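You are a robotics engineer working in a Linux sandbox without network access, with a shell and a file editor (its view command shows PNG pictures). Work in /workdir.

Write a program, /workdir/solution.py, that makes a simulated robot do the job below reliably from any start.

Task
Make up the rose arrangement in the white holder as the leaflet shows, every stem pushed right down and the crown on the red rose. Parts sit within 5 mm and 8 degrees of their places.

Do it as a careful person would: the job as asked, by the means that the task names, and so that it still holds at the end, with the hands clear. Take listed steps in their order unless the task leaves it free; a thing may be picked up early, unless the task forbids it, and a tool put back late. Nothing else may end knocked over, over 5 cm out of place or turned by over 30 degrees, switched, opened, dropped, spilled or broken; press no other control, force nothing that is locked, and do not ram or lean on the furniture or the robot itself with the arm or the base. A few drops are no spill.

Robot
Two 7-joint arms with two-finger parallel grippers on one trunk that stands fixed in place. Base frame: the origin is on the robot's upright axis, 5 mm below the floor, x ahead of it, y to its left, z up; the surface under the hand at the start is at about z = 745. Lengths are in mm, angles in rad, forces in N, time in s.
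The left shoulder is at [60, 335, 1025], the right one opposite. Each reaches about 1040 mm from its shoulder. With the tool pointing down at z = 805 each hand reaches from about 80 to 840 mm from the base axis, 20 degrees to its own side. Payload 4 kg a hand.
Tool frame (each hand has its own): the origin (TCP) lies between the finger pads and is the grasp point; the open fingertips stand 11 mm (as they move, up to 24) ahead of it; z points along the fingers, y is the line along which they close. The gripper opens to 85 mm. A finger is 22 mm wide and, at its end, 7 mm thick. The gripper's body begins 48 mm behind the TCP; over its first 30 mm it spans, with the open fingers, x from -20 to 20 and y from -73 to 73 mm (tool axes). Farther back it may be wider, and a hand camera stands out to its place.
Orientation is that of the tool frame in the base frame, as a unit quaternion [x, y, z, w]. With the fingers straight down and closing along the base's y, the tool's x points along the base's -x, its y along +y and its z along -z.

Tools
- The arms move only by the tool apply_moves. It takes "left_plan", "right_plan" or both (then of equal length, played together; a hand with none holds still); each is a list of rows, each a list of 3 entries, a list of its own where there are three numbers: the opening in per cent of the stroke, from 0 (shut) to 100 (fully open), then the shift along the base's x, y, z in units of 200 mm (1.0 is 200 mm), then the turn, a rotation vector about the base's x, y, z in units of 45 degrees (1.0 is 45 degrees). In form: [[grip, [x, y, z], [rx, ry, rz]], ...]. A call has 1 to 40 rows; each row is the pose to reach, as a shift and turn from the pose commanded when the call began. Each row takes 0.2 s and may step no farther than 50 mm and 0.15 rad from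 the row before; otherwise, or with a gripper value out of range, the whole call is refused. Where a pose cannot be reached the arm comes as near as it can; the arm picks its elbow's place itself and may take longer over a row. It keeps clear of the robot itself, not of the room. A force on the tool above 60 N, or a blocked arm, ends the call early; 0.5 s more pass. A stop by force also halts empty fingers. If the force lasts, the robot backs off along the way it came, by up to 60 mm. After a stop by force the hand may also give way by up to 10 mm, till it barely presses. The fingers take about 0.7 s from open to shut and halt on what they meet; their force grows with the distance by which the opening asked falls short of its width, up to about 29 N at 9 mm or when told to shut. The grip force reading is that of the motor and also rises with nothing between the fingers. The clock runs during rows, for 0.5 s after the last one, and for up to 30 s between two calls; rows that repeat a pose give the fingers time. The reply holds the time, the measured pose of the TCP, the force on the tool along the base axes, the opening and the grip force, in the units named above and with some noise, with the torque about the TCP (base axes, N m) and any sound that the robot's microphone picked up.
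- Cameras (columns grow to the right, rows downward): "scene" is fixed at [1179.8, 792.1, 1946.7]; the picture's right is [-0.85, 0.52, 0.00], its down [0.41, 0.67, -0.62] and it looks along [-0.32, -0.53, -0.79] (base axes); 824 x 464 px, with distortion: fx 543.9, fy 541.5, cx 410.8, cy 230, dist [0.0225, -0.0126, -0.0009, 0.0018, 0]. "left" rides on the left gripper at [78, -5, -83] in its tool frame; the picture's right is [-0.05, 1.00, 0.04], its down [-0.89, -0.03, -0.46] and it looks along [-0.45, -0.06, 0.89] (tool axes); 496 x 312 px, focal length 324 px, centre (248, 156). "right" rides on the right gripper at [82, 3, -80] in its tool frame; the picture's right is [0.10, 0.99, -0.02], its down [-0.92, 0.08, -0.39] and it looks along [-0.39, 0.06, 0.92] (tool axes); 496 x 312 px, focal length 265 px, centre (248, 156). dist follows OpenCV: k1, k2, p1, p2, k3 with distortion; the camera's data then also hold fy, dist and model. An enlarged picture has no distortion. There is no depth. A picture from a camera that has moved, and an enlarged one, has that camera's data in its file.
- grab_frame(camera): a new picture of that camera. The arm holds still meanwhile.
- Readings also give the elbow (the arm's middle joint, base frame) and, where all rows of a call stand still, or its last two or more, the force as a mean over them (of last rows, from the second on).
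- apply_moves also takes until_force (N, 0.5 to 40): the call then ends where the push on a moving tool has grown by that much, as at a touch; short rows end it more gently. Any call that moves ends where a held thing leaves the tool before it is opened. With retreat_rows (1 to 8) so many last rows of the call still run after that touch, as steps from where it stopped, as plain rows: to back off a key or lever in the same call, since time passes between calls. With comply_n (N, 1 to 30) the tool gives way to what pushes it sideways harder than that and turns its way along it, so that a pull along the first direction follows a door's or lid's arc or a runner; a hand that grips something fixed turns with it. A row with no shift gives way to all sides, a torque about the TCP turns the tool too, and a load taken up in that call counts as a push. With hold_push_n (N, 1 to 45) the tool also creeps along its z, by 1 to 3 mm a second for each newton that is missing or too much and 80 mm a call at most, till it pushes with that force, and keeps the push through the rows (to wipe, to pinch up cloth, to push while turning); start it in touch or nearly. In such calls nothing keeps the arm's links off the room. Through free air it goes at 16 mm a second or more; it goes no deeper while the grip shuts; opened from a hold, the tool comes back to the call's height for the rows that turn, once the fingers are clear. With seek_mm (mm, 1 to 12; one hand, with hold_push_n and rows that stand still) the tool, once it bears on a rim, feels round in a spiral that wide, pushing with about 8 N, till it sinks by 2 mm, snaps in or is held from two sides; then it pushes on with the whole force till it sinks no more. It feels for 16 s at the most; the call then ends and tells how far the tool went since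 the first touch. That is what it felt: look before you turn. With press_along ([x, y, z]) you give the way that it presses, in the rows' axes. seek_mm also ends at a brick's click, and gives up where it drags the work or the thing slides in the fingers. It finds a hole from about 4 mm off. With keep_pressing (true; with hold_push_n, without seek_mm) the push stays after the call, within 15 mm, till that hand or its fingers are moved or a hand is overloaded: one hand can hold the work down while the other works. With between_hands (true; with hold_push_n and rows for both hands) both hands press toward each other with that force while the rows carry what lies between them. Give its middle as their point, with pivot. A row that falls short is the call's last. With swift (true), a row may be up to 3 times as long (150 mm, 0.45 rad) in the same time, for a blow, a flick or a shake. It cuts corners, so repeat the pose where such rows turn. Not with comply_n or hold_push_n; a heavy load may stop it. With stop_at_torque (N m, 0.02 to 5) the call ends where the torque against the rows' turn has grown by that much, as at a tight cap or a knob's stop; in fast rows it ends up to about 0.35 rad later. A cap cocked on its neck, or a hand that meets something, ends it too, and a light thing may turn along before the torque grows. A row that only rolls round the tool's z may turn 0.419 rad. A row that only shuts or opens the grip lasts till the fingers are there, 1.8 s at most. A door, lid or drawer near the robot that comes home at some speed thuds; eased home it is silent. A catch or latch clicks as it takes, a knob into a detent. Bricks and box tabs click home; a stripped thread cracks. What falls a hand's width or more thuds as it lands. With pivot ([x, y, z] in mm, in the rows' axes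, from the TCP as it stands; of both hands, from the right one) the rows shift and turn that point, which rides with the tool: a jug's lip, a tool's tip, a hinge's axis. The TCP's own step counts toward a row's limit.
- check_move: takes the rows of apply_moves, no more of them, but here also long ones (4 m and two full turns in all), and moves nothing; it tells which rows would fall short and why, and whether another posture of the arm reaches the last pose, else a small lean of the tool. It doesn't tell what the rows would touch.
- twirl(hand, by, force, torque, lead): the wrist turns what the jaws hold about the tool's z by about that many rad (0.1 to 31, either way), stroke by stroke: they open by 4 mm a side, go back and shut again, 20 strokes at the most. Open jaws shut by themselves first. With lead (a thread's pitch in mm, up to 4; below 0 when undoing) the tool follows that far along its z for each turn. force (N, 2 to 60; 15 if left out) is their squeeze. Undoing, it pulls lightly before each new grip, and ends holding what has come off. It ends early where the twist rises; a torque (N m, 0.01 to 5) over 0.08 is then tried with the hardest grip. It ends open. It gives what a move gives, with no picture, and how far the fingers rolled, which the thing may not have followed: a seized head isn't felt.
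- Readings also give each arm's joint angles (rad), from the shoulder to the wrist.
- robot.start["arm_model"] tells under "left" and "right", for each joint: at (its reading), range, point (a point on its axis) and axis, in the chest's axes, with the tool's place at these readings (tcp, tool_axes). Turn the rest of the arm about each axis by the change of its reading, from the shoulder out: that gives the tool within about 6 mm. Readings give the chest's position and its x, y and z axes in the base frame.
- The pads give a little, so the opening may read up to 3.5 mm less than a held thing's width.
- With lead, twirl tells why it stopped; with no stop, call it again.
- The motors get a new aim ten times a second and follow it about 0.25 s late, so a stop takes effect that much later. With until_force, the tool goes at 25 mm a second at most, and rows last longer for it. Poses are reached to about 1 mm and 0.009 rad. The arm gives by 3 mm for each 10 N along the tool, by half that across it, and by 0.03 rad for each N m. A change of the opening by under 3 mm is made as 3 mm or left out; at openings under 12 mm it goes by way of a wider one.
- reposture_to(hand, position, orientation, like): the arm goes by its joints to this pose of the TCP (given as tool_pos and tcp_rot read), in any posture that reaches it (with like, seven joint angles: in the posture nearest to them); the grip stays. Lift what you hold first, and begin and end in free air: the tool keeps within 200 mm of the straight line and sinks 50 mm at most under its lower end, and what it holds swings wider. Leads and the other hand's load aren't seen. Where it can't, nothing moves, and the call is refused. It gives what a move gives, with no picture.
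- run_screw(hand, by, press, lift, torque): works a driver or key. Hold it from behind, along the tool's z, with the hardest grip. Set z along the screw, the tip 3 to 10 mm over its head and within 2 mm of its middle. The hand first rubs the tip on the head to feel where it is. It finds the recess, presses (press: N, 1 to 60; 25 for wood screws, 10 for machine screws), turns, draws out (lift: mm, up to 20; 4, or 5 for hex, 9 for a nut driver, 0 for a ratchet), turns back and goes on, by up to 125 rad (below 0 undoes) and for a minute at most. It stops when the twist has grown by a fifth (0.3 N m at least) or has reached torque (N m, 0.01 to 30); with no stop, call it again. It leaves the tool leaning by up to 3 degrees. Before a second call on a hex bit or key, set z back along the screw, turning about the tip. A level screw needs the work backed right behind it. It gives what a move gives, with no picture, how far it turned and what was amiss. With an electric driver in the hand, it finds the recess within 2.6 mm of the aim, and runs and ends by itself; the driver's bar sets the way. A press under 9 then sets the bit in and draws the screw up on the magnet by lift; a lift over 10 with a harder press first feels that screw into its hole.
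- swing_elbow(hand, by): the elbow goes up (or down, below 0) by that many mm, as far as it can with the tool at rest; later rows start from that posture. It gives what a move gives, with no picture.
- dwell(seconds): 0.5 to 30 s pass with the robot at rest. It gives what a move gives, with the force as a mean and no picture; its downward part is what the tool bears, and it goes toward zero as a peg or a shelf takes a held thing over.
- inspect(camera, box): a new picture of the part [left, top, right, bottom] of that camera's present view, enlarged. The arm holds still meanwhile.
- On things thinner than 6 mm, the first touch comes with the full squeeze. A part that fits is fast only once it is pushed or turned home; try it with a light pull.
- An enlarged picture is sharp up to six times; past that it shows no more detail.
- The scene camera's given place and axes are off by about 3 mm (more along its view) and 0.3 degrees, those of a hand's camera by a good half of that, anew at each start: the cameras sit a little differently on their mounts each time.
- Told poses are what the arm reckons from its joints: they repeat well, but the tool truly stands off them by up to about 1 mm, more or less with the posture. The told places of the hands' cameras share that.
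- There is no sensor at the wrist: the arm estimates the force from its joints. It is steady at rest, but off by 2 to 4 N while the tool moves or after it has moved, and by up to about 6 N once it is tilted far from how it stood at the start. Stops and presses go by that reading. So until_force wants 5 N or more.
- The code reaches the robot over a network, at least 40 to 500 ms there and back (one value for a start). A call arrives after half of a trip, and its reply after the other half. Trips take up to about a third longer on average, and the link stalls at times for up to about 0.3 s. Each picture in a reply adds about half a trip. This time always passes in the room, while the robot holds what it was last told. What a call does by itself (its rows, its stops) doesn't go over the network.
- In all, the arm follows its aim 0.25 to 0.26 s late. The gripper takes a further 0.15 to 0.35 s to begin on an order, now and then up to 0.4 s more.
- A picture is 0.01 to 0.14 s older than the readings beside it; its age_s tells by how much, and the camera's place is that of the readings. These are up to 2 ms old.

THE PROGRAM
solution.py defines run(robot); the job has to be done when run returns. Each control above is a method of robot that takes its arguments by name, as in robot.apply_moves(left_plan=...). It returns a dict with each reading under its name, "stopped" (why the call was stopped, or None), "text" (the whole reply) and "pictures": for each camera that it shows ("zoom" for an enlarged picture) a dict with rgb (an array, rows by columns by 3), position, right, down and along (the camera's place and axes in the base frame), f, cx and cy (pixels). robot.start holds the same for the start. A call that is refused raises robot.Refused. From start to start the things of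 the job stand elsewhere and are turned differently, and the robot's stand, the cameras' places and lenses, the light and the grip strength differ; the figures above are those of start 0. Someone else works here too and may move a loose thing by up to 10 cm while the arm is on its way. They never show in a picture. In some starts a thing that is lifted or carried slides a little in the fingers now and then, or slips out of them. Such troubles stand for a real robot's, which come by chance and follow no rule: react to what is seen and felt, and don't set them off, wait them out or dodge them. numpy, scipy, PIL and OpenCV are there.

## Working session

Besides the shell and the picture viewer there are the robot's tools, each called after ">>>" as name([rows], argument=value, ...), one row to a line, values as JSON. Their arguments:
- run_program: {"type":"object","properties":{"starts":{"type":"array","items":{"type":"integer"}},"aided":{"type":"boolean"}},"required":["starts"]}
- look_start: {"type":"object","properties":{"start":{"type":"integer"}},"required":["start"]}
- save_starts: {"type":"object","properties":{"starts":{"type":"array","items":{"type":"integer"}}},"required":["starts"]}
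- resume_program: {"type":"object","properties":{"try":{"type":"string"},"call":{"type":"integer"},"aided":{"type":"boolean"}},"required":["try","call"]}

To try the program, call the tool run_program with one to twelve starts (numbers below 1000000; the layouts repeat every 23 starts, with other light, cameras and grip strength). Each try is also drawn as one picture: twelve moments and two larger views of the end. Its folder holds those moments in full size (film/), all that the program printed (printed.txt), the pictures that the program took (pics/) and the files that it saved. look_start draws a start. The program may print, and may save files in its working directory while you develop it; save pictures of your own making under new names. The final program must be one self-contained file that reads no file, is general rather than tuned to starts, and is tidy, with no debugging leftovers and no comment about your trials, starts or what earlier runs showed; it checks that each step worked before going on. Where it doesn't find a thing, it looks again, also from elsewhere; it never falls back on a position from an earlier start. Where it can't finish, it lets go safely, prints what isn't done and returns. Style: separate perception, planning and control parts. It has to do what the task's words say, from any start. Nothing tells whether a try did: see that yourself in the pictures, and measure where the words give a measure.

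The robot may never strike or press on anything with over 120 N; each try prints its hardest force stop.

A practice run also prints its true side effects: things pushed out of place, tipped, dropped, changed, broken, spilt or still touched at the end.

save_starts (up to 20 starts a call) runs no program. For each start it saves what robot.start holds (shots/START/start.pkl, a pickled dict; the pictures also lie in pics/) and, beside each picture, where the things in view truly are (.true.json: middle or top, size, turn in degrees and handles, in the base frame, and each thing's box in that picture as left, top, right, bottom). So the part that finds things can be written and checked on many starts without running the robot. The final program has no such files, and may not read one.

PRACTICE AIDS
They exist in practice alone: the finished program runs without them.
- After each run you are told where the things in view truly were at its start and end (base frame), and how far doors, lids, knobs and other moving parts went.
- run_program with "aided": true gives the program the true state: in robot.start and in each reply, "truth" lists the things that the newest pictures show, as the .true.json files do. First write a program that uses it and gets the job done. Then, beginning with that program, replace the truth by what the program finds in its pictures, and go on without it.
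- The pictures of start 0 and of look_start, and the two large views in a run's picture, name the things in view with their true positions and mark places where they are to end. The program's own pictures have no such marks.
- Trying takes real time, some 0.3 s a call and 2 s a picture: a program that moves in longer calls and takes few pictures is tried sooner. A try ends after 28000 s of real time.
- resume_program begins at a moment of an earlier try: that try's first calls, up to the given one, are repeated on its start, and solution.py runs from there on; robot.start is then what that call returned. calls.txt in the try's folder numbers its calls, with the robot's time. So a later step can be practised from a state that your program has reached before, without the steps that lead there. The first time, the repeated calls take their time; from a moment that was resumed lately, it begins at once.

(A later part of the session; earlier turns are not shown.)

>>> run_program(starts=[0,1,3,7,8,9,10,12,14,16,18,21], aided=true)

```text
start 0: the program ran to its end; ended at 90 s after 54 calls; force stops 0; side effects: none; picture: runs/011_start0/film.png
truly, at the start (base frame, mm): flower holder middle [701.0, 57.0, 795.0], turned -56.0 degrees; pleated frill middle [858.0, 329.0, 778.0], turned -150.0 degrees; cream stem rose middle [396.0, -123.0, 767.0], turned 24.0 degrees; cream stem rose middle [409.0, -306.0, 767.0], turned -133.0 degrees; cream stem rose middle [658.0, -44.0, 783.0], turned 163.0 degrees; cream stem rose middle [581.0, -195.0, 795.0], turned 162.0 degrees; cream stem rose middle [651.0, -195.0, 795.0], turned -63.0 degrees; cream stem rose middle [619.0, -256.0, 795.0], turned -6.0 degrees; red stem rose middle [548.0, -259.0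, 808.0], turned -111.0 degrees; butterfly pick middle [720.0, -192.0, 818.0], turned -118.0 degrees; butterfly pick middle [688.0, -253.0, 818.0], turned -118.0 degrees; butterfly pick middle [656.0, -313.0, 818.0], turned -118.0 degrees; little crown middle [727.0, 223.0, 756.0], turned -138.0 degrees; stem block middle [599.0, -206.0, 764.0], turned -118.0 degrees
truly, at the end (base frame, mm): flower holder middle [701.0, 57.0, 795.0], turned -56.0 degrees; pleated frill middle [858.0, 329.0, 778.0], turned -150.0 degrees; cream stem rose middle [396.0, -123.0, 767.0], turned 24.0 degrees; cream stem rose middle [409.0, -306.0, 767.0], turned -133.0 degrees; cream stem rose middle [658.0, -44.0, 783.0], turned 163.0 degrees; cream stem rose middle [581.0, -195.0, 795.0], turned 162.0 degrees; cream stem rose middle [651.0, -195.0, 795.0], turned -63.0 degrees; cream stem rose middle [619.0, -256.0, 795.0], turned -6.0 degrees; red stem rose middle [548.0, -259.0, 808.0], turned -111.0 degrees; butterfly pick middle [720.0, -192.0, 818.0], turned -118.0 degrees; butterfly pick middle [688.0, -253.0, 818.0], turned -118.0 degrees; butterfly pick middle [656.0, -313.0, 818.0], turned -118.0 degrees; little crown middle [727.0, 223.0, 756.0], turned -138.0 degrees

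start 1: the program ran to its end; ended at 99 s after 55 calls; force stops 0; side effects: none; picture: runs/011_start1/film.png
truly, at the start (base frame, mm): flower holder middle [530.0, 117.0, 791.0], turned -50.0 degrees; pleated frill middle [460.0, 409.0, 775.0], turned -118.0 degrees; cream stem rose middle [400.0, -77.0, 792.0], turned 99.0 degrees; cream stem rose middle [384.0, -165.0, 783.0], turned 128.0 degrees; cream stem rose middle [460.0, -32.0, 792.0], turned -148.0 degrees; cream stem rose middle [472.0, -105.0, 792.0], turned -96.0 degrees; cream stem rose middle [528.0, -54.0, 792.0], turned -63.0 degrees; cream stem rose middle [588.0, -248.0, 763.0], turned -101.0 degrees; red stem rose middle [458.0, -272.0, 763.0], turned -91.0 degrees; butterfly pick middle [583.0, -11.0, 816.0], turned -81.0 degrees; butterfly pick middle [594.0, -80.0, 816.0], turned -81.0 degrees; butterfly pick middle [605.0, -149.0, 816.0], turned -81.0 degrees; little crown middle [343.0, 134.0, 751.0], turned -75.0 degrees; stem block middle [494.0, -99.0, 760.0], turned -81.0 degrees
truly, at the end (base frame, mm): flower holder middle [530.0, 117.0, 791.0], turned -50.0 degrees; pleated frill middle [460.0, 409.0, 775.0], turned -118.0 degrees; cream stem rose middle [400.0, -77.0, 792.0], turned 99.0 degrees; cream stem rose middle [384.0, -165.0, 783.0], turned 128.0 degrees; cream stem rose middle [460.0, -32.0, 792.0], turned -148.0 degrees; cream stem rose middle [472.0, -105.0, 792.0], turned -96.0 degrees; cream stem rose middle [528.0, -54.0, 792.0], turned -63.0 degrees; cream stem rose middle [588.0, -248.0, 763.0], turned -101.0 degrees; red stem rose middle [458.0, -272.0, 763.0], turned -91.0 degrees; butterfly pick middle [583.0, -11.0, 816.0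], turned -81.0 degrees; butterfly pick middle [594.0, -80.0, 816.0], turned -81.0 degrees; butterfly pick middle [605.0, -149.0, 816.0], turned -81.0 degrees; little crown middle [343.0, 134.0, 751.0], turned -75.0 degrees

start 3: the program ran to its end; ended at 108 s after 56 calls; force stops 0; side effects: none; picture: runs/011_start3/film.png
truly, at the start (base frame, mm): flower holder middle [553.0, 387.0, 788.0], turned 3.0 degrees; pleated frill middle [611.0, 650.0, 770.0], turned 99.0 degrees; cream stem rose middle [394.0, 192.0, 788.0], turned 94.0 degrees; cream stem rose middle [385.0, 115.0, 788.0], turned 153.0 degrees; cream stem rose middle [463.0, 217.0, 788.0], turned 177.0 degrees; cream stem rose middle [456.0, 147.0, 788.0], turned -98.0 degrees; cream stem rose middle [522.0, 173.0, 788.0], turned -74.0 degrees; cream stem rose middle [761.0, 135.0, 759.0], turned -168.0 degrees; red stem rose middle [474.0, -10.0, 759.0], turned -58.0 degrees; butterfly pick middle [590.0, 203.0, 812.0], turned -97.0 degrees; butterfly pick middle [581.0, 132.0, 812.0], turned -97.0 degrees; butterfly pick middle [572.0, 63.0, 812.0], turned -97.0 degrees; little crown middle [374.0, 365.0, 747.0], turned -136.0 degrees; stem block middle [478.0, 142.0, 756.0], turned -97.0 degrees
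truly, at the end (base frame, mm): flower holder middle [553.0, 387.0, 788.0], turned 3.0 degrees; pleated frill middle [611.0, 650.0, 770.0], turned 99.0 degrees; cream stem rose middle [394.0, 192.0, 788.0], turned 94.0 degrees; cream stem rose middle [385.0, 115.0, 788.0], turned 153.0 degrees; cream stem rose middle [463.0, 217.0, 788.0], turned 177.0 degrees; cream stem rose middle [456.0, 147.0, 788.0], turned -98.0 degrees; cream stem rose middle [522.0, 173.0, 788.0], turned -74.0 degrees; cream stem rose middle [761.0, 135.0, 759.0], turned -168.0 degrees; red stem rose middle [474.0, -10.0, 759.0], turned -58.0 degrees; butterfly pick middle [590.0, 203.0, 812.0], turned -97.0 degrees; butterfly pick middle [581.0, 132.0, 812.0], turned -97.0 degrees; butterfly pick middle [572.0, 63.0, 812.0], turned -97.0 degrees; little crown middle [374.0, 365.0, 747.0], turned -136.0 degrees

start 7: the program ran to its end; ended at 98 s after 56 calls; force stops 0; side effects: none; picture: runs/011_start7/film.png
truly, at the start (base frame, mm): flower holder middle [684.0, 145.0, 789.0], turned -18.0 degrees; pleated frill middle [862.0, 364.0, 771.0], turned -144.0 degrees; cream stem rose middle [701.0, 10.0, 753.0], turned -105.0 degrees; cream stem rose middle [348.0, -49.0, 760.0], turned 25.0 degrees; cream stem rose middle [798.0, -24.0, 759.0], turned 91.0 degrees; cream stem rose middle [530.0, -94.0, 789.0], turned -153.0 degrees; cream stem rose middle [605.0, -111.0, 789.0], turned -78.0 degrees; cream stem rose middle [555.0, -164.0, 789.0], turned -29.0 degrees; red stem rose middle [456.0, -161.0, 778.0], turned -92.0 degrees; butterfly pick middle [669.0, -131.0, 813.0], turned -133.0 degrees; butterfly pick middle [621.0, -183.0, 813.0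], turned -133.0 degrees; butterfly pick middle [572.0, -235.0, 813.0], turned -133.0 degrees; little crown middle [577.0, 300.0, 748.0], turned -33.0 degrees; stem block middle [548.0, -109.0, 757.0], turned -133.0 degrees
truly, at the end (base frame, mm): flower holder middle [684.0, 145.0, 789.0], turned -18.0 degrees; pleated frill middle [862.0, 364.0, 771.0], turned -144.0 degrees; cream stem rose middle [701.0, 10.0, 753.0], turned -105.0 degrees; cream stem rose middle [348.0, -49.0, 760.0], turned 25.0 degrees; cream stem rose middle [798.0, -24.0, 759.0], turned 91.0 degrees; cream stem rose middle [530.0, -94.0, 789.0], turned -153.0 degrees; cream stem rose middle [605.0, -111.0, 789.0], turned -78.0 degrees; cream stem rose middle [555.0, -164.0, 789.0], turned -29.0 degrees; red stem rose middle [456.0, -161.0, 778.0], turned -92.0 degrees; butterfly pick middle [669.0, -131.0, 813.0], turned -133.0 degrees; butterfly pick middle [621.0, -183.0, 813.0], turned -133.0 degrees; butterfly pick middle [572.0, -235.0, 813.0], turned -133.0 degrees; little crown middle [577.0, 300.0, 748.0], turned -33.0 degrees

start 8: the program ran to its end; ended at 102 s after 59 calls; force stops 0; side effects: none; picture: runs/011_start8/film.png
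truly, at the start (base frame, mm): flower holder middle [558.0, 434.0, 794.0], turned 11.0 degrees; pleated frill middle [650.0, 689.0, 777.0], turned 5.0 degrees; cream stem rose middle [327.0, 267.0, 765.0], turned -142.0 degrees; cream stem rose middle [290.0, 137.0, 765.0], turned 131.0 degrees; cream stem rose middle [540.0, 339.0, 782.0], turned 114.0 degrees; cream stem rose middle [424.0, 149.0, 794.0], turned 155.0 degrees; cream stem rose middle [552.0, 166.0, 795.0], turned -26.0 degrees; cream stem rose middle [562.0, 96.0, 794.0], turned 43.0 degrees; red stem rose middle [502.0, 49.0, 807.0], turned -85.0 degrees; butterfly pick middle [608.0, 204.0, 819.0], turned -81.0 degrees; butterfly pick middle [610.0, 138.0, 818.0], turned -81.0 degrees; butterfly pick middle [630.0, 63.0, 819.0], turned -81.0 degrees; little crown middle [340.0, 552.0, 753.0], turned -135.0 degrees; stem block middle [516.0, 124.0, 762.0], turned -81.0 degrees
truly, at the end (base frame, mm): flower holder middle [558.0, 434.0, 794.0], turned 11.0 degrees; pleated frill middle [650.0, 689.0, 777.0], turned 5.0 degrees; cream stem rose middle [327.0, 267.0, 765.0], turned -142.0 degrees; cream stem rose middle [290.0, 137.0, 765.0], turned 131.0 degrees; cream stem rose middle [540.0, 339.0, 782.0], turned 114.0 degrees; cream stem rose middle [424.0, 149.0, 794.0], turned 155.0 degrees; cream stem rose middle [552.0, 166.0, 795.0], turned -26.0 degrees; cream stem rose middle [562.0, 96.0, 794.0], turned 43.0 degrees; red stem rose middle [502.0, 49.0, 807.0], turned -85.0 degrees; butterfly pick middle [608.0, 204.0, 819.0], turned -81.0 degrees; butterfly pick middle [610.0, 138.0, 818.0], turned -81.0 degrees; butterfly pick middle [630.0, 63.0, 819.0], turned -81.0 degrees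; little crown middle [340.0, 552.0, 753.0], turned -135.0 degrees
trouble the right arm can't change its posture: it found no way there; nothing moved

start 9: the program ran to its end; ended at 96 s after 54 calls; force stops 0; side effects: none; picture: runs/011_start9/film.png
truly, at the start (base frame, mm): flower holder middle [712.0, 61.0, 787.0], turned -115.0 degrees; pleated frill middle [906.0, 256.0, 770.0], turned -153.0 degrees; cream stem rose middle [530.0, 44.0, 752.0], turned -28.0 degrees; cream stem rose middle [412.0, -183.0, 787.0], turned 96.0 degrees; cream stem rose middle [588.0, -97.0, 755.0], turned 99.0 degrees; cream stem rose middle [483.0, -198.0, 787.0], turned 179.0 degrees; cream stem rose middle [654.0, -125.0, 752.0], turned 44.0 degrees; cream stem rose middle [510.0, -267.0, 787.0], turned 0.0 degrees; red stem rose middle [438.0, -257.0, 800.0], turned -123.0 degrees; butterfly pick middle [627.0, -225.0, 811.0], turned -131.0 degrees; butterfly pick middle [581.0, -279.0, 811.0], turned -131.0 degrees; butterfly pick middle [536.0, -332.0, 811.0], turned -131.0 degrees; little crown middle [727.0, 292.0, 746.0], turned -101.0 degrees; stem block middle [502.0, -214.0, 755.0], turned -131.0 degrees
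truly, at the end (base frame, mm): flower holder middle [712.0, 61.0, 787.0], turned -115.0 degrees; pleated frill middle [906.0, 256.0, 770.0], turned -153.0 degrees; cream stem rose middle [530.0, 44.0, 752.0], turned -28.0 degrees; cream stem rose middle [412.0, -183.0, 787.0], turned 96.0 degrees; cream stem rose middle [588.0, -97.0, 755.0], turned 99.0 degrees; cream stem rose middle [483.0, -198.0, 787.0], turned 179.0 degrees; cream stem rose middle [654.0, -125.0, 752.0], turned 44.0 degrees; cream stem rose middle [510.0, -267.0, 787.0], turned 0.0 degrees; red stem rose middle [438.0, -257.0, 800.0], turned -123.0 degrees; butterfly pick middle [627.0, -225.0, 811.0], turned -131.0 degrees; butterfly pick middle [581.0, -279.0, 811.0], turned -131.0 degrees; butterfly pick middle [536.0, -332.0, 811.0], turned -131.0 degrees; little crown middle [727.0, 292.0, 746.0], turned -101.0 degrees

start 10: the program ran to its end; ended at 93 s after 55 calls; force stops 0; side effects: none; picture: runs/011_start10/film.png
truly, at the start (base frame, mm): flower holder middle [548.0, 424.0, 790.0], turned 18.0 degrees; pleated frill middle [653.0, 684.0, 773.0], turned -33.0 degrees; cream stem rose middle [381.0, 213.0, 791.0], turned 79.0 degrees; cream stem rose middle [324.0, 29.0, 762.0], turned 72.0 degrees; cream stem rose middle [454.0, 238.0, 791.0], turned 173.0 degrees; cream stem rose middle [442.0, 162.0, 791.0], turned -102.0 degrees; cream stem rose middle [510.0, 187.0, 791.0], turned -46.0 degrees; cream stem rose middle [519.0, -6.0, 762.0], turned 71.0 degrees; red stem rose middle [460.0, 55.0, 800.0], turned -45.0 degrees; butterfly pick middle [575.0, 217.0, 815.0], turned -100.0 degrees; butterfly pick middle [562.0, 146.0, 815.0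], turned -101.0 degrees; butterfly pick middle [549.0, 77.0, 815.0], turned -101.0 degrees; little crown middle [349.0, 397.0, 749.0], turned -162.0 degrees; stem block middle [464.0, 160.0, 758.0], turned -101.0 degrees
truly, at the end (base frame, mm): flower holder middle [548.0, 424.0, 790.0], turned 18.0 degrees; pleated frill middle [653.0, 684.0, 773.0], turned -33.0 degrees; cream stem rose middle [381.0, 213.0, 791.0], turned 79.0 degrees; cream stem rose middle [324.0, 29.0, 762.0], turned 72.0 degrees; cream stem rose middle [454.0, 238.0, 791.0], turned 173.0 degrees; cream stem rose middle [442.0, 162.0, 791.0], turned -102.0 degrees; cream stem rose middle [510.0, 187.0, 791.0], turned -46.0 degrees; cream stem rose middle [519.0, -6.0, 762.0], turned 71.0 degrees; red stem rose middle [460.0, 55.0, 800.0], turned -45.0 degrees; butterfly pick middle [575.0, 217.0, 815.0], turned -100.0 degrees; butterfly pick middle [562.0, 146.0, 815.0], turned -101.0 degrees; butterfly pick middle [549.0, 77.0, 815.0], turned -101.0 degrees; little crown middle [349.0, 397.0, 749.0], turned -162.0 degrees

start 12: the program ran to its end; ended at 95 s after 55 calls; force stops 0; side effects: none; picture: runs/011_start12/film.png
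truly, at the start (base frame, mm): flower holder middle [552.0, 478.0, 788.0], turned 92.0 degrees; pleated frill middle [652.0, 712.0, 772.0], turned -149.0 degrees; cream stem rose middle [384.0, 388.0, 755.0], turned -129.0 degrees; cream stem rose middle [315.0, 190.0, 761.0], turned -178.0 degrees; cream stem rose middle [502.0, 361.0, 760.0], turned -101.0 degrees; cream stem rose middle [488.0, 198.0, 789.0], turned -134.0 degrees; cream stem rose middle [554.0, 229.0, 789.0], turned -40.0 degrees; cream stem rose middle [570.0, 96.0, 780.0], turned 94.0 degrees; red stem rose middle [385.0, 69.0, 761.0], turned 66.0 degrees; butterfly pick middle [613.0, 251.0, 812.0], turned -95.0 degrees; butterfly pick middle [601.0, 189.0, 811.0], turned -95.0 degrees; butterfly pick middle [606.0, 126.0, 811.0], turned -95.0 degrees; little crown middle [435.0, 631.0, 749.0], turned -27.0 degrees; stem block middle [510.0, 197.0, 758.0], turned -95.0 degrees
truly, at the end (base frame, mm): flower holder middle [552.0, 478.0, 788.0], turned 92.0 degrees; pleated frill middle [652.0, 712.0, 772.0], turned -149.0 degrees; cream stem rose middle [384.0, 388.0, 755.0], turned -129.0 degrees; cream stem rose middle [315.0, 190.0, 761.0], turned -178.0 degrees; cream stem rose middle [502.0, 361.0, 760.0], turned -101.0 degrees; cream stem rose middle [488.0, 198.0, 789.0], turned -134.0 degrees; cream stem rose middle [554.0, 229.0, 789.0], turned -40.0 degrees; cream stem rose middle [570.0, 96.0, 780.0], turned 94.0 degrees; red stem rose middle [385.0, 69.0, 761.0], turned 66.0 degrees; butterfly pick middle [613.0, 251.0, 812.0], turned -95.0 degrees; butterfly pick middle [601.0, 189.0, 811.0], turned -95.0 degrees; butterfly pick middle [606.0, 126.0, 811.0], turned -95.0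 degrees; little crown middle [435.0, 631.0, 749.0], turned -27.0 degrees

start 14: the program ran to its end; ended at 97 s after 56 calls; force stops 0; side effects: none; picture: runs/011_start14/film.png
truly, at the start (base frame, mm): flower holder middle [455.0, 521.0, 793.0], turned 77.0 degrees; pleated frill middle [433.0, 817.0, 776.0], turned 63.0 degrees; cream stem rose middle [406.0, 320.0, 794.0], turned 87.0 degrees; cream stem rose middle [274.0, 208.0, 765.0], turned 17.0 degrees; cream stem rose middle [569.0, 404.0, 780.0], turned 65.0 degrees; cream stem rose middle [456.0, 262.0, 794.0], turned -165.0 degrees; cream stem rose middle [670.0, 356.0, 770.0], turned -151.0 degrees; cream stem rose middle [507.0, 210.0, 794.0], turned -6.0 degrees; red stem rose middle [435.0, 192.0, 806.0], turned -100.0 degrees; butterfly pick middle [592.0, 299.0, 817.0], turned -108.0 degrees; butterfly pick middle [570.0, 232.0, 817.0], turned -108.0 degrees; butterfly pick middle [550.0, 166.0, 817.0], turned -108.0 degrees; little crown middle [285.0, 572.0, 753.0], turned -52.0 degrees; stem block middle [478.0, 257.0, 761.0], turned -108.0 degrees
truly, at the end (base frame, mm): flower holder middle [455.0, 521.0, 793.0], turned 77.0 degrees; pleated frill middle [433.0, 817.0, 776.0], turned 63.0 degrees; cream stem rose middle [406.0, 320.0, 794.0], turned 87.0 degrees; cream stem rose middle [274.0, 208.0, 765.0], turned 17.0 degrees; cream stem rose middle [569.0, 404.0, 780.0], turned 65.0 degrees; cream stem rose middle [456.0, 262.0, 794.0], turned -165.0 degrees; cream stem rose middle [670.0, 356.0, 770.0], turned -151.0 degrees; cream stem rose middle [507.0, 210.0, 794.0], turned -6.0 degrees; red stem rose middle [435.0, 192.0, 806.0],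 turned -100.0 degrees; butterfly pick middle [592.0, 299.0, 817.0], turned -108.0 degrees; butterfly pick middle [570.0, 232.0, 817.0], turned -108.0 degrees; butterfly pick middle [550.0, 166.0, 817.0], turned -108.0 degrees; little crown middle [285.0, 572.0, 753.0], turned -52.0 degrees

start 16: the program ran to its end; ended at 98 s after 54 calls; force stops 0; side effects: none; picture: runs/011_start16/film.png
truly, at the start (base frame, mm): flower holder middle [585.0, 476.0, 801.0], turned -94.0 degrees; pleated frill middle [564.0, 765.0, 784.0], turned -120.0 degrees; cream stem rose middle [330.0, 291.0, 773.0], turned 45.0 degrees; cream stem rose middle [329.0, 99.0, 773.0], turned -171.0 degrees; cream stem rose middle [456.0, 343.0, 773.0], turned -82.0 degrees; cream stem rose middle [558.0, 130.0, 801.0], turned -151.0 degrees; cream stem rose middle [630.0, 138.0, 801.0], turned -66.0 degrees; cream stem rose middle [605.0, 73.0, 801.0], turned -10.0 degrees; red stem rose middle [529.0, 61.0, 814.0], turned -92.0 degrees; butterfly pick middle [703.0, 146.0, 824.0], turned -112.0 degrees; butterfly pick middle [678.0, 81.0, 824.0], turned -112.0 degrees; butterfly pick middle [652.0, 16.0, 824.0], turned -112.0 degrees; little crown middle [394.0, 498.0, 761.0], turned -35.0 degrees
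truly, at the end (base frame, mm): flower holder middle [585.0, 476.0, 801.0], turned -94.0 degrees; pleated frill middle [564.0, 765.0, 784.0], turned -120.0 degrees; cream stem rose middle [330.0, 291.0, 773.0], turned 45.0 degrees; cream stem rose middle [329.0, 99.0, 773.0], turned -171.0 degrees; cream stem rose middle [456.0, 343.0, 773.0], turned -82.0 degrees; cream stem rose middle [558.0, 130.0, 801.0], turned -151.0 degrees; cream stem rose middle [630.0, 138.0, 801.0], turned -66.0 degrees; cream stem rose middle [605.0, 73.0, 801.0], turned -10.0 degrees; red stem rose middle [529.0, 61.0, 814.0], turned -92.0 degrees; butterfly pick middle [703.0, 146.0, 824.0], turned -112.0 degrees; butterfly pick middle [678.0, 81.0, 824.0], turned -112.0 degrees; butterfly pick middle [652.0, 16.0, 824.0], turned -112.0 degrees; little crown middle [394.0, 498.0, 761.0], turned -35.0 degrees

start 18: the program ran to its end; ended at 112 s after 57 calls; force stops 0; side effects: none; picture: runs/011_start18/film.png
truly, at the start (base frame, mm): flower holder middle [675.0, -97.0, 795.0], turned 156.0 degrees; pleated frill middle [877.0, 139.0, 777.0], turned 112.0 degrees; cream stem rose middle [408.0, -107.0, 766.0], turned -31.0 degrees; cream stem rose middle [325.0, -181.0, 766.0], turned 153.0 degrees; cream stem rose middle [517.0, -188.0, 795.0], turned 140.0 degrees; cream stem rose middle [466.0, -243.0, 795.0], turned -173.0 degrees; cream stem rose middle [542.0, -262.0, 795.0], turned -79.0 degrees; cream stem rose middle [403.0, -384.0, 766.0], turned -17.0 degrees; red stem rose middle [305.0, -289.0, 766.0], turned 45.0 degrees; butterfly pick middle [612.0, -272.0, 820.0], turned -134.0 degrees; butterfly pick middle [561.0, -331.0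, 819.0], turned -134.0 degrees; butterfly pick middle [512.0, -382.0, 819.0], turned -134.0 degrees; little crown middle [578.0, 48.0, 753.0], turned 48.0 degrees; stem block middle [485.0, -259.0, 762.0], turned -134.0 degrees
truly, at the end (base frame, mm): flower holder middle [675.0, -97.0, 795.0], turned 156.0 degrees; pleated frill middle [877.0, 139.0, 777.0], turned 112.0 degrees; cream stem rose middle [408.0, -107.0, 766.0], turned -31.0 degrees; cream stem rose middle [325.0, -181.0, 766.0], turned 153.0 degrees; cream stem rose middle [517.0, -188.0, 795.0], turned 140.0 degrees; cream stem rose middle [466.0, -243.0, 795.0], turned -173.0 degrees; cream stem rose middle [542.0, -262.0, 795.0], turned -79.0 degrees; cream stem rose middle [403.0, -384.0, 766.0], turned -17.0 degrees; red stem rose middle [305.0, -289.0, 766.0], turned 45.0 degrees; butterfly pick middle [612.0, -272.0, 820.0], turned -134.0 degrees; butterfly pick middle [561.0, -331.0, 819.0], turned -134.0 degrees; butterfly pick middle [512.0, -382.0, 819.0], turned -134.0 degrees; little crown middle [578.0, 48.0, 753.0], turned 48.0 degrees

start 21: the program ran to its end; ended at 102 s after 56 calls; force stops 0; side effects: none; picture: runs/011_start21/film.png
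truly, at the start (base frame, mm): flower holder middle [740.0, -82.0, 792.0], turned -149.0 degrees; pleated frill middle [935.0, 134.0, 775.0], turned 38.0 degrees; cream stem rose middle [615.0, -78.0, 763.0], turned -145.0 degrees; cream stem rose middle [387.0, -80.0, 763.0], turned 147.0 degrees; cream stem rose middle [635.0, -162.0, 763.0], turned 39.0 degrees; cream stem rose middle [527.0, -214.0, 793.0], turned 155.0 degrees; cream stem rose middle [590.0, -254.0, 793.0], turned -122.0 degrees; cream stem rose middle [525.0, -290.0, 793.0], turned -64.0 degrees; red stem rose middle [459.0, -248.0, 805.0], turned -144.0 degrees; butterfly pick middle [642.0, -297.0, 817.0], turned -152.0 degrees; butterfly pick middle [582.0, -323.0, 816.0], turned -152.0 degrees; butterfly pick middle [516.0, -363.0, 817.0], turned -152.0 degrees; little crown middle [581.0, 83.0, 751.0], turned 1.0 degrees; stem block middle [537.0, -237.0, 760.0], turned -152.0 degrees
truly, at the end (base frame, mm): flower holder middle [740.0, -82.0, 792.0], turned -149.0 degrees; pleated frill middle [935.0, 134.0, 775.0], turned 38.0 degrees; cream stem rose middle [615.0, -78.0, 763.0], turned -145.0 degrees; cream stem rose middle [387.0, -80.0, 763.0], turned 147.0 degrees; cream stem rose middle [635.0, -162.0, 763.0], turned 39.0 degrees; cream stem rose middle [527.0, -214.0, 793.0], turned 155.0 degrees; cream stem rose middle [590.0, -254.0, 793.0], turned -122.0 degrees; cream stem rose middle [525.0, -290.0, 793.0], turned -64.0 degrees; red stem rose middle [459.0, -248.0, 805.0], turned -144.0 degrees; butterfly pick middle [642.0, -297.0, 817.0], turned -152.0 degrees; butterfly pick middle [582.0, -323.0, 816.0], turned -152.0 degrees; butterfly pick middle [516.0,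 -363.0, 817.0], turned -152.0 degrees; little crown middle [581.0, 83.0, 751.0], turned 1.0 degrees
```

```bash
cd /workdir && ls && wc -l src/*.py exp/*.py && cat src/00_head.py src/10_view.py
```

```text
dev.py
exp
mont.py
pics
pics.sh
runs
shots
solution.py
src
start0
t.py
t_kin.py
tab.py
viz
  100 src/00_head.py
   37 src/10_view.py
   73 src/40_kin.py
   79 src/42_solids.py
   41 src/44_route.py
   34 src/46_viewpoints.py
  104 src/60_arm.py
   30 src/62_cameras.py
   54 exp/base.py
   26 exp/base2.py
   18 exp/e1.py
   28 exp/e2.py
   45 exp/e3.py
   29 exp/e4.py
   31 exp/e5.py
   11 exp/rec.py
  740 total
import cv2
import numpy as np
from scipy import ndimage
from scipy.optimize import least_squares, minimize
from scipy.spatial.transform import Rotation

HANDS = ("left", "right")
UP = np.array([0.0, 0.0, 1.0])


def unit(v):
    v = np.asarray(v, float)
    return v / np.maximum(np.linalg.norm(v, axis=-1, keepdims=True), 1e-12)


def norm(v):
    return np.linalg.norm(v, axis=-1)


def dot(a, b):
    return np.sum(a * b, axis=-1)


def across(v, axis):
    """The part of v that is square to a unit axis."""
    return v - dot(v, axis)[..., None] * axis


def heading(angle):
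    """Level unit vector(s) at an angle from the base's x."""
    angle = np.asarray(angle, float)
    return np.stack([np.cos(angle), np.sin(angle), np.zeros_like(angle)], axis=-1)


def bearing(v):
    return np.arctan2(v[..., 1], v[..., 0])


def wrap(angle, period=2 * np.pi):
    return (angle + period / 2) % period - period / 2


def angle_between(a, b):
    return np.arccos(np.clip(dot(unit(a), unit(b)), -1, 1))


def turn(rotvec):
    """Rotation matrices of rotation vectors, in any array shape."""
    rotvec = np.asarray(rotvec, float)
    return Rotation.from_rotvec(rotvec.reshape(-1, 3)).as_matrix().reshape(rotvec.shape + (3,))


def turn_between(start, end):
    """Rotation vector, in base axes, that takes one orientation to another."""
    return Rotation.from_matrix(end @ np.swapaxes(start, -1, -2)).as_rotvec()


def axes_from(z, x=None):
    """Right-handed axes (as columns) with this z, and an x as near as can be to the given one."""
    z = unit(z)
    if x is None:
        x = np.eye(3)[np.argmin(np.abs(z), axis=-1)]
    x = unit(across(np.asarray(x, float), z))
    z = np.broadcast_to(z, x.shape)
    return np.stack([x, np.cross(z, x), z], axis=-1)


class Pose:
    """A rigid placement, or an array of them: position p and axes r (as columns)."""

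    def __init__(self, p, r):
        self.p, self.r = np.asarray(p, float), np.asarray(r, float)

    def __matmul__(self, other):
        return Pose(self.p + (self.r @ other.p[..., None])[..., 0], self.r @ other.r)

    def __getitem__(self, index):
        return Pose(self.p[index], self.r[index])

    def inverse(self):
        back = np.swapaxes(self.r, -1, -2)
        return Pose(-(back @ self.p[..., None])[..., 0], back)

    def shifted(self, by):
        p = self.p + by
        return Pose(p, np.broadcast_to(self.r, p.shape + (3,)))

    def place(self, points):
        """Local points (n, 3) in the outer frame."""
        return np.asarray(points, float) @ np.swapaxes(self.r, -1, -2) + self.p[..., None, :]

    def point(self, *xyz):
        return self.p + self.r @ np.array(xyz, float)

    def local(self, points):
        return (points - self.p) @ self.r

    x = property(lambda self: self.r[..., 0])
    y = property(lambda self: self.r[..., 1])
    z = property(lambda self: self.r[..., 2])


class View:
    """A picture without distortion, and where its camera stood."""

    def __init__(self, picture, camera, corrections):
        self.rgb, self.f = np.ascontiguousarray(picture["rgb"], np.uint8), picture["f"]
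        self.centre = np.array([picture["cx"], picture["cy"]]) - 0.5
        if "dist" in picture:
            lens = np.array([[self.f, 0, self.centre[0]], [0, picture["fy"], self.centre[1]], [0, 0, 1]])
            plain = np.array([[self.f, 0, self.centre[0]], [0, self.f, self.centre[1]], [0, 0, 1]])
            self.rgb = cv2.undistort(self.rgb, lens, np.asarray(picture["dist"], float), None, plain)
        axes = np.column_stack([picture["right"], picture["down"], picture["along"]])
        self.told = Pose(picture["position"], Rotation.from_matrix(axes).as_matrix())
        self.size = np.array(self.rgb.shape[1::-1])
        self.camera, self.corrections = camera, corrections

    @property
    def pose(self):
        return self.told @ self.corrections[self.camera]

    def project(self, points, pose=None):
        """Pixels of points, and how many pixels a millimetre makes there."""
        local = (pose or self.pose).local(points)
        scale = self.f / np.maximum(local[..., 2], 1e-3)
        return local[..., :2] * scale[..., None] + self.centre, scale

    def rays(self, pixels):
        flat = (np.asarray(pixels, float) - self.centre) / self.f
        return unit(np.concatenate([flat, np.ones(flat.shape[:-1] + (1,))], axis=-1)) @ self.pose.r.T

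    def at_height(self, pixels, z):
        rays, eye = self.rays(pixels), self.pose.p
        return eye + rays * ((z - eye[2]) / np.minimum(rays[..., 2], -1e-3))[..., None]

    def contains(self, pixels, margin=0):
        return np.all((pixels >= margin) & (pixels <= self.size - 1 - margin), axis=-1)
```

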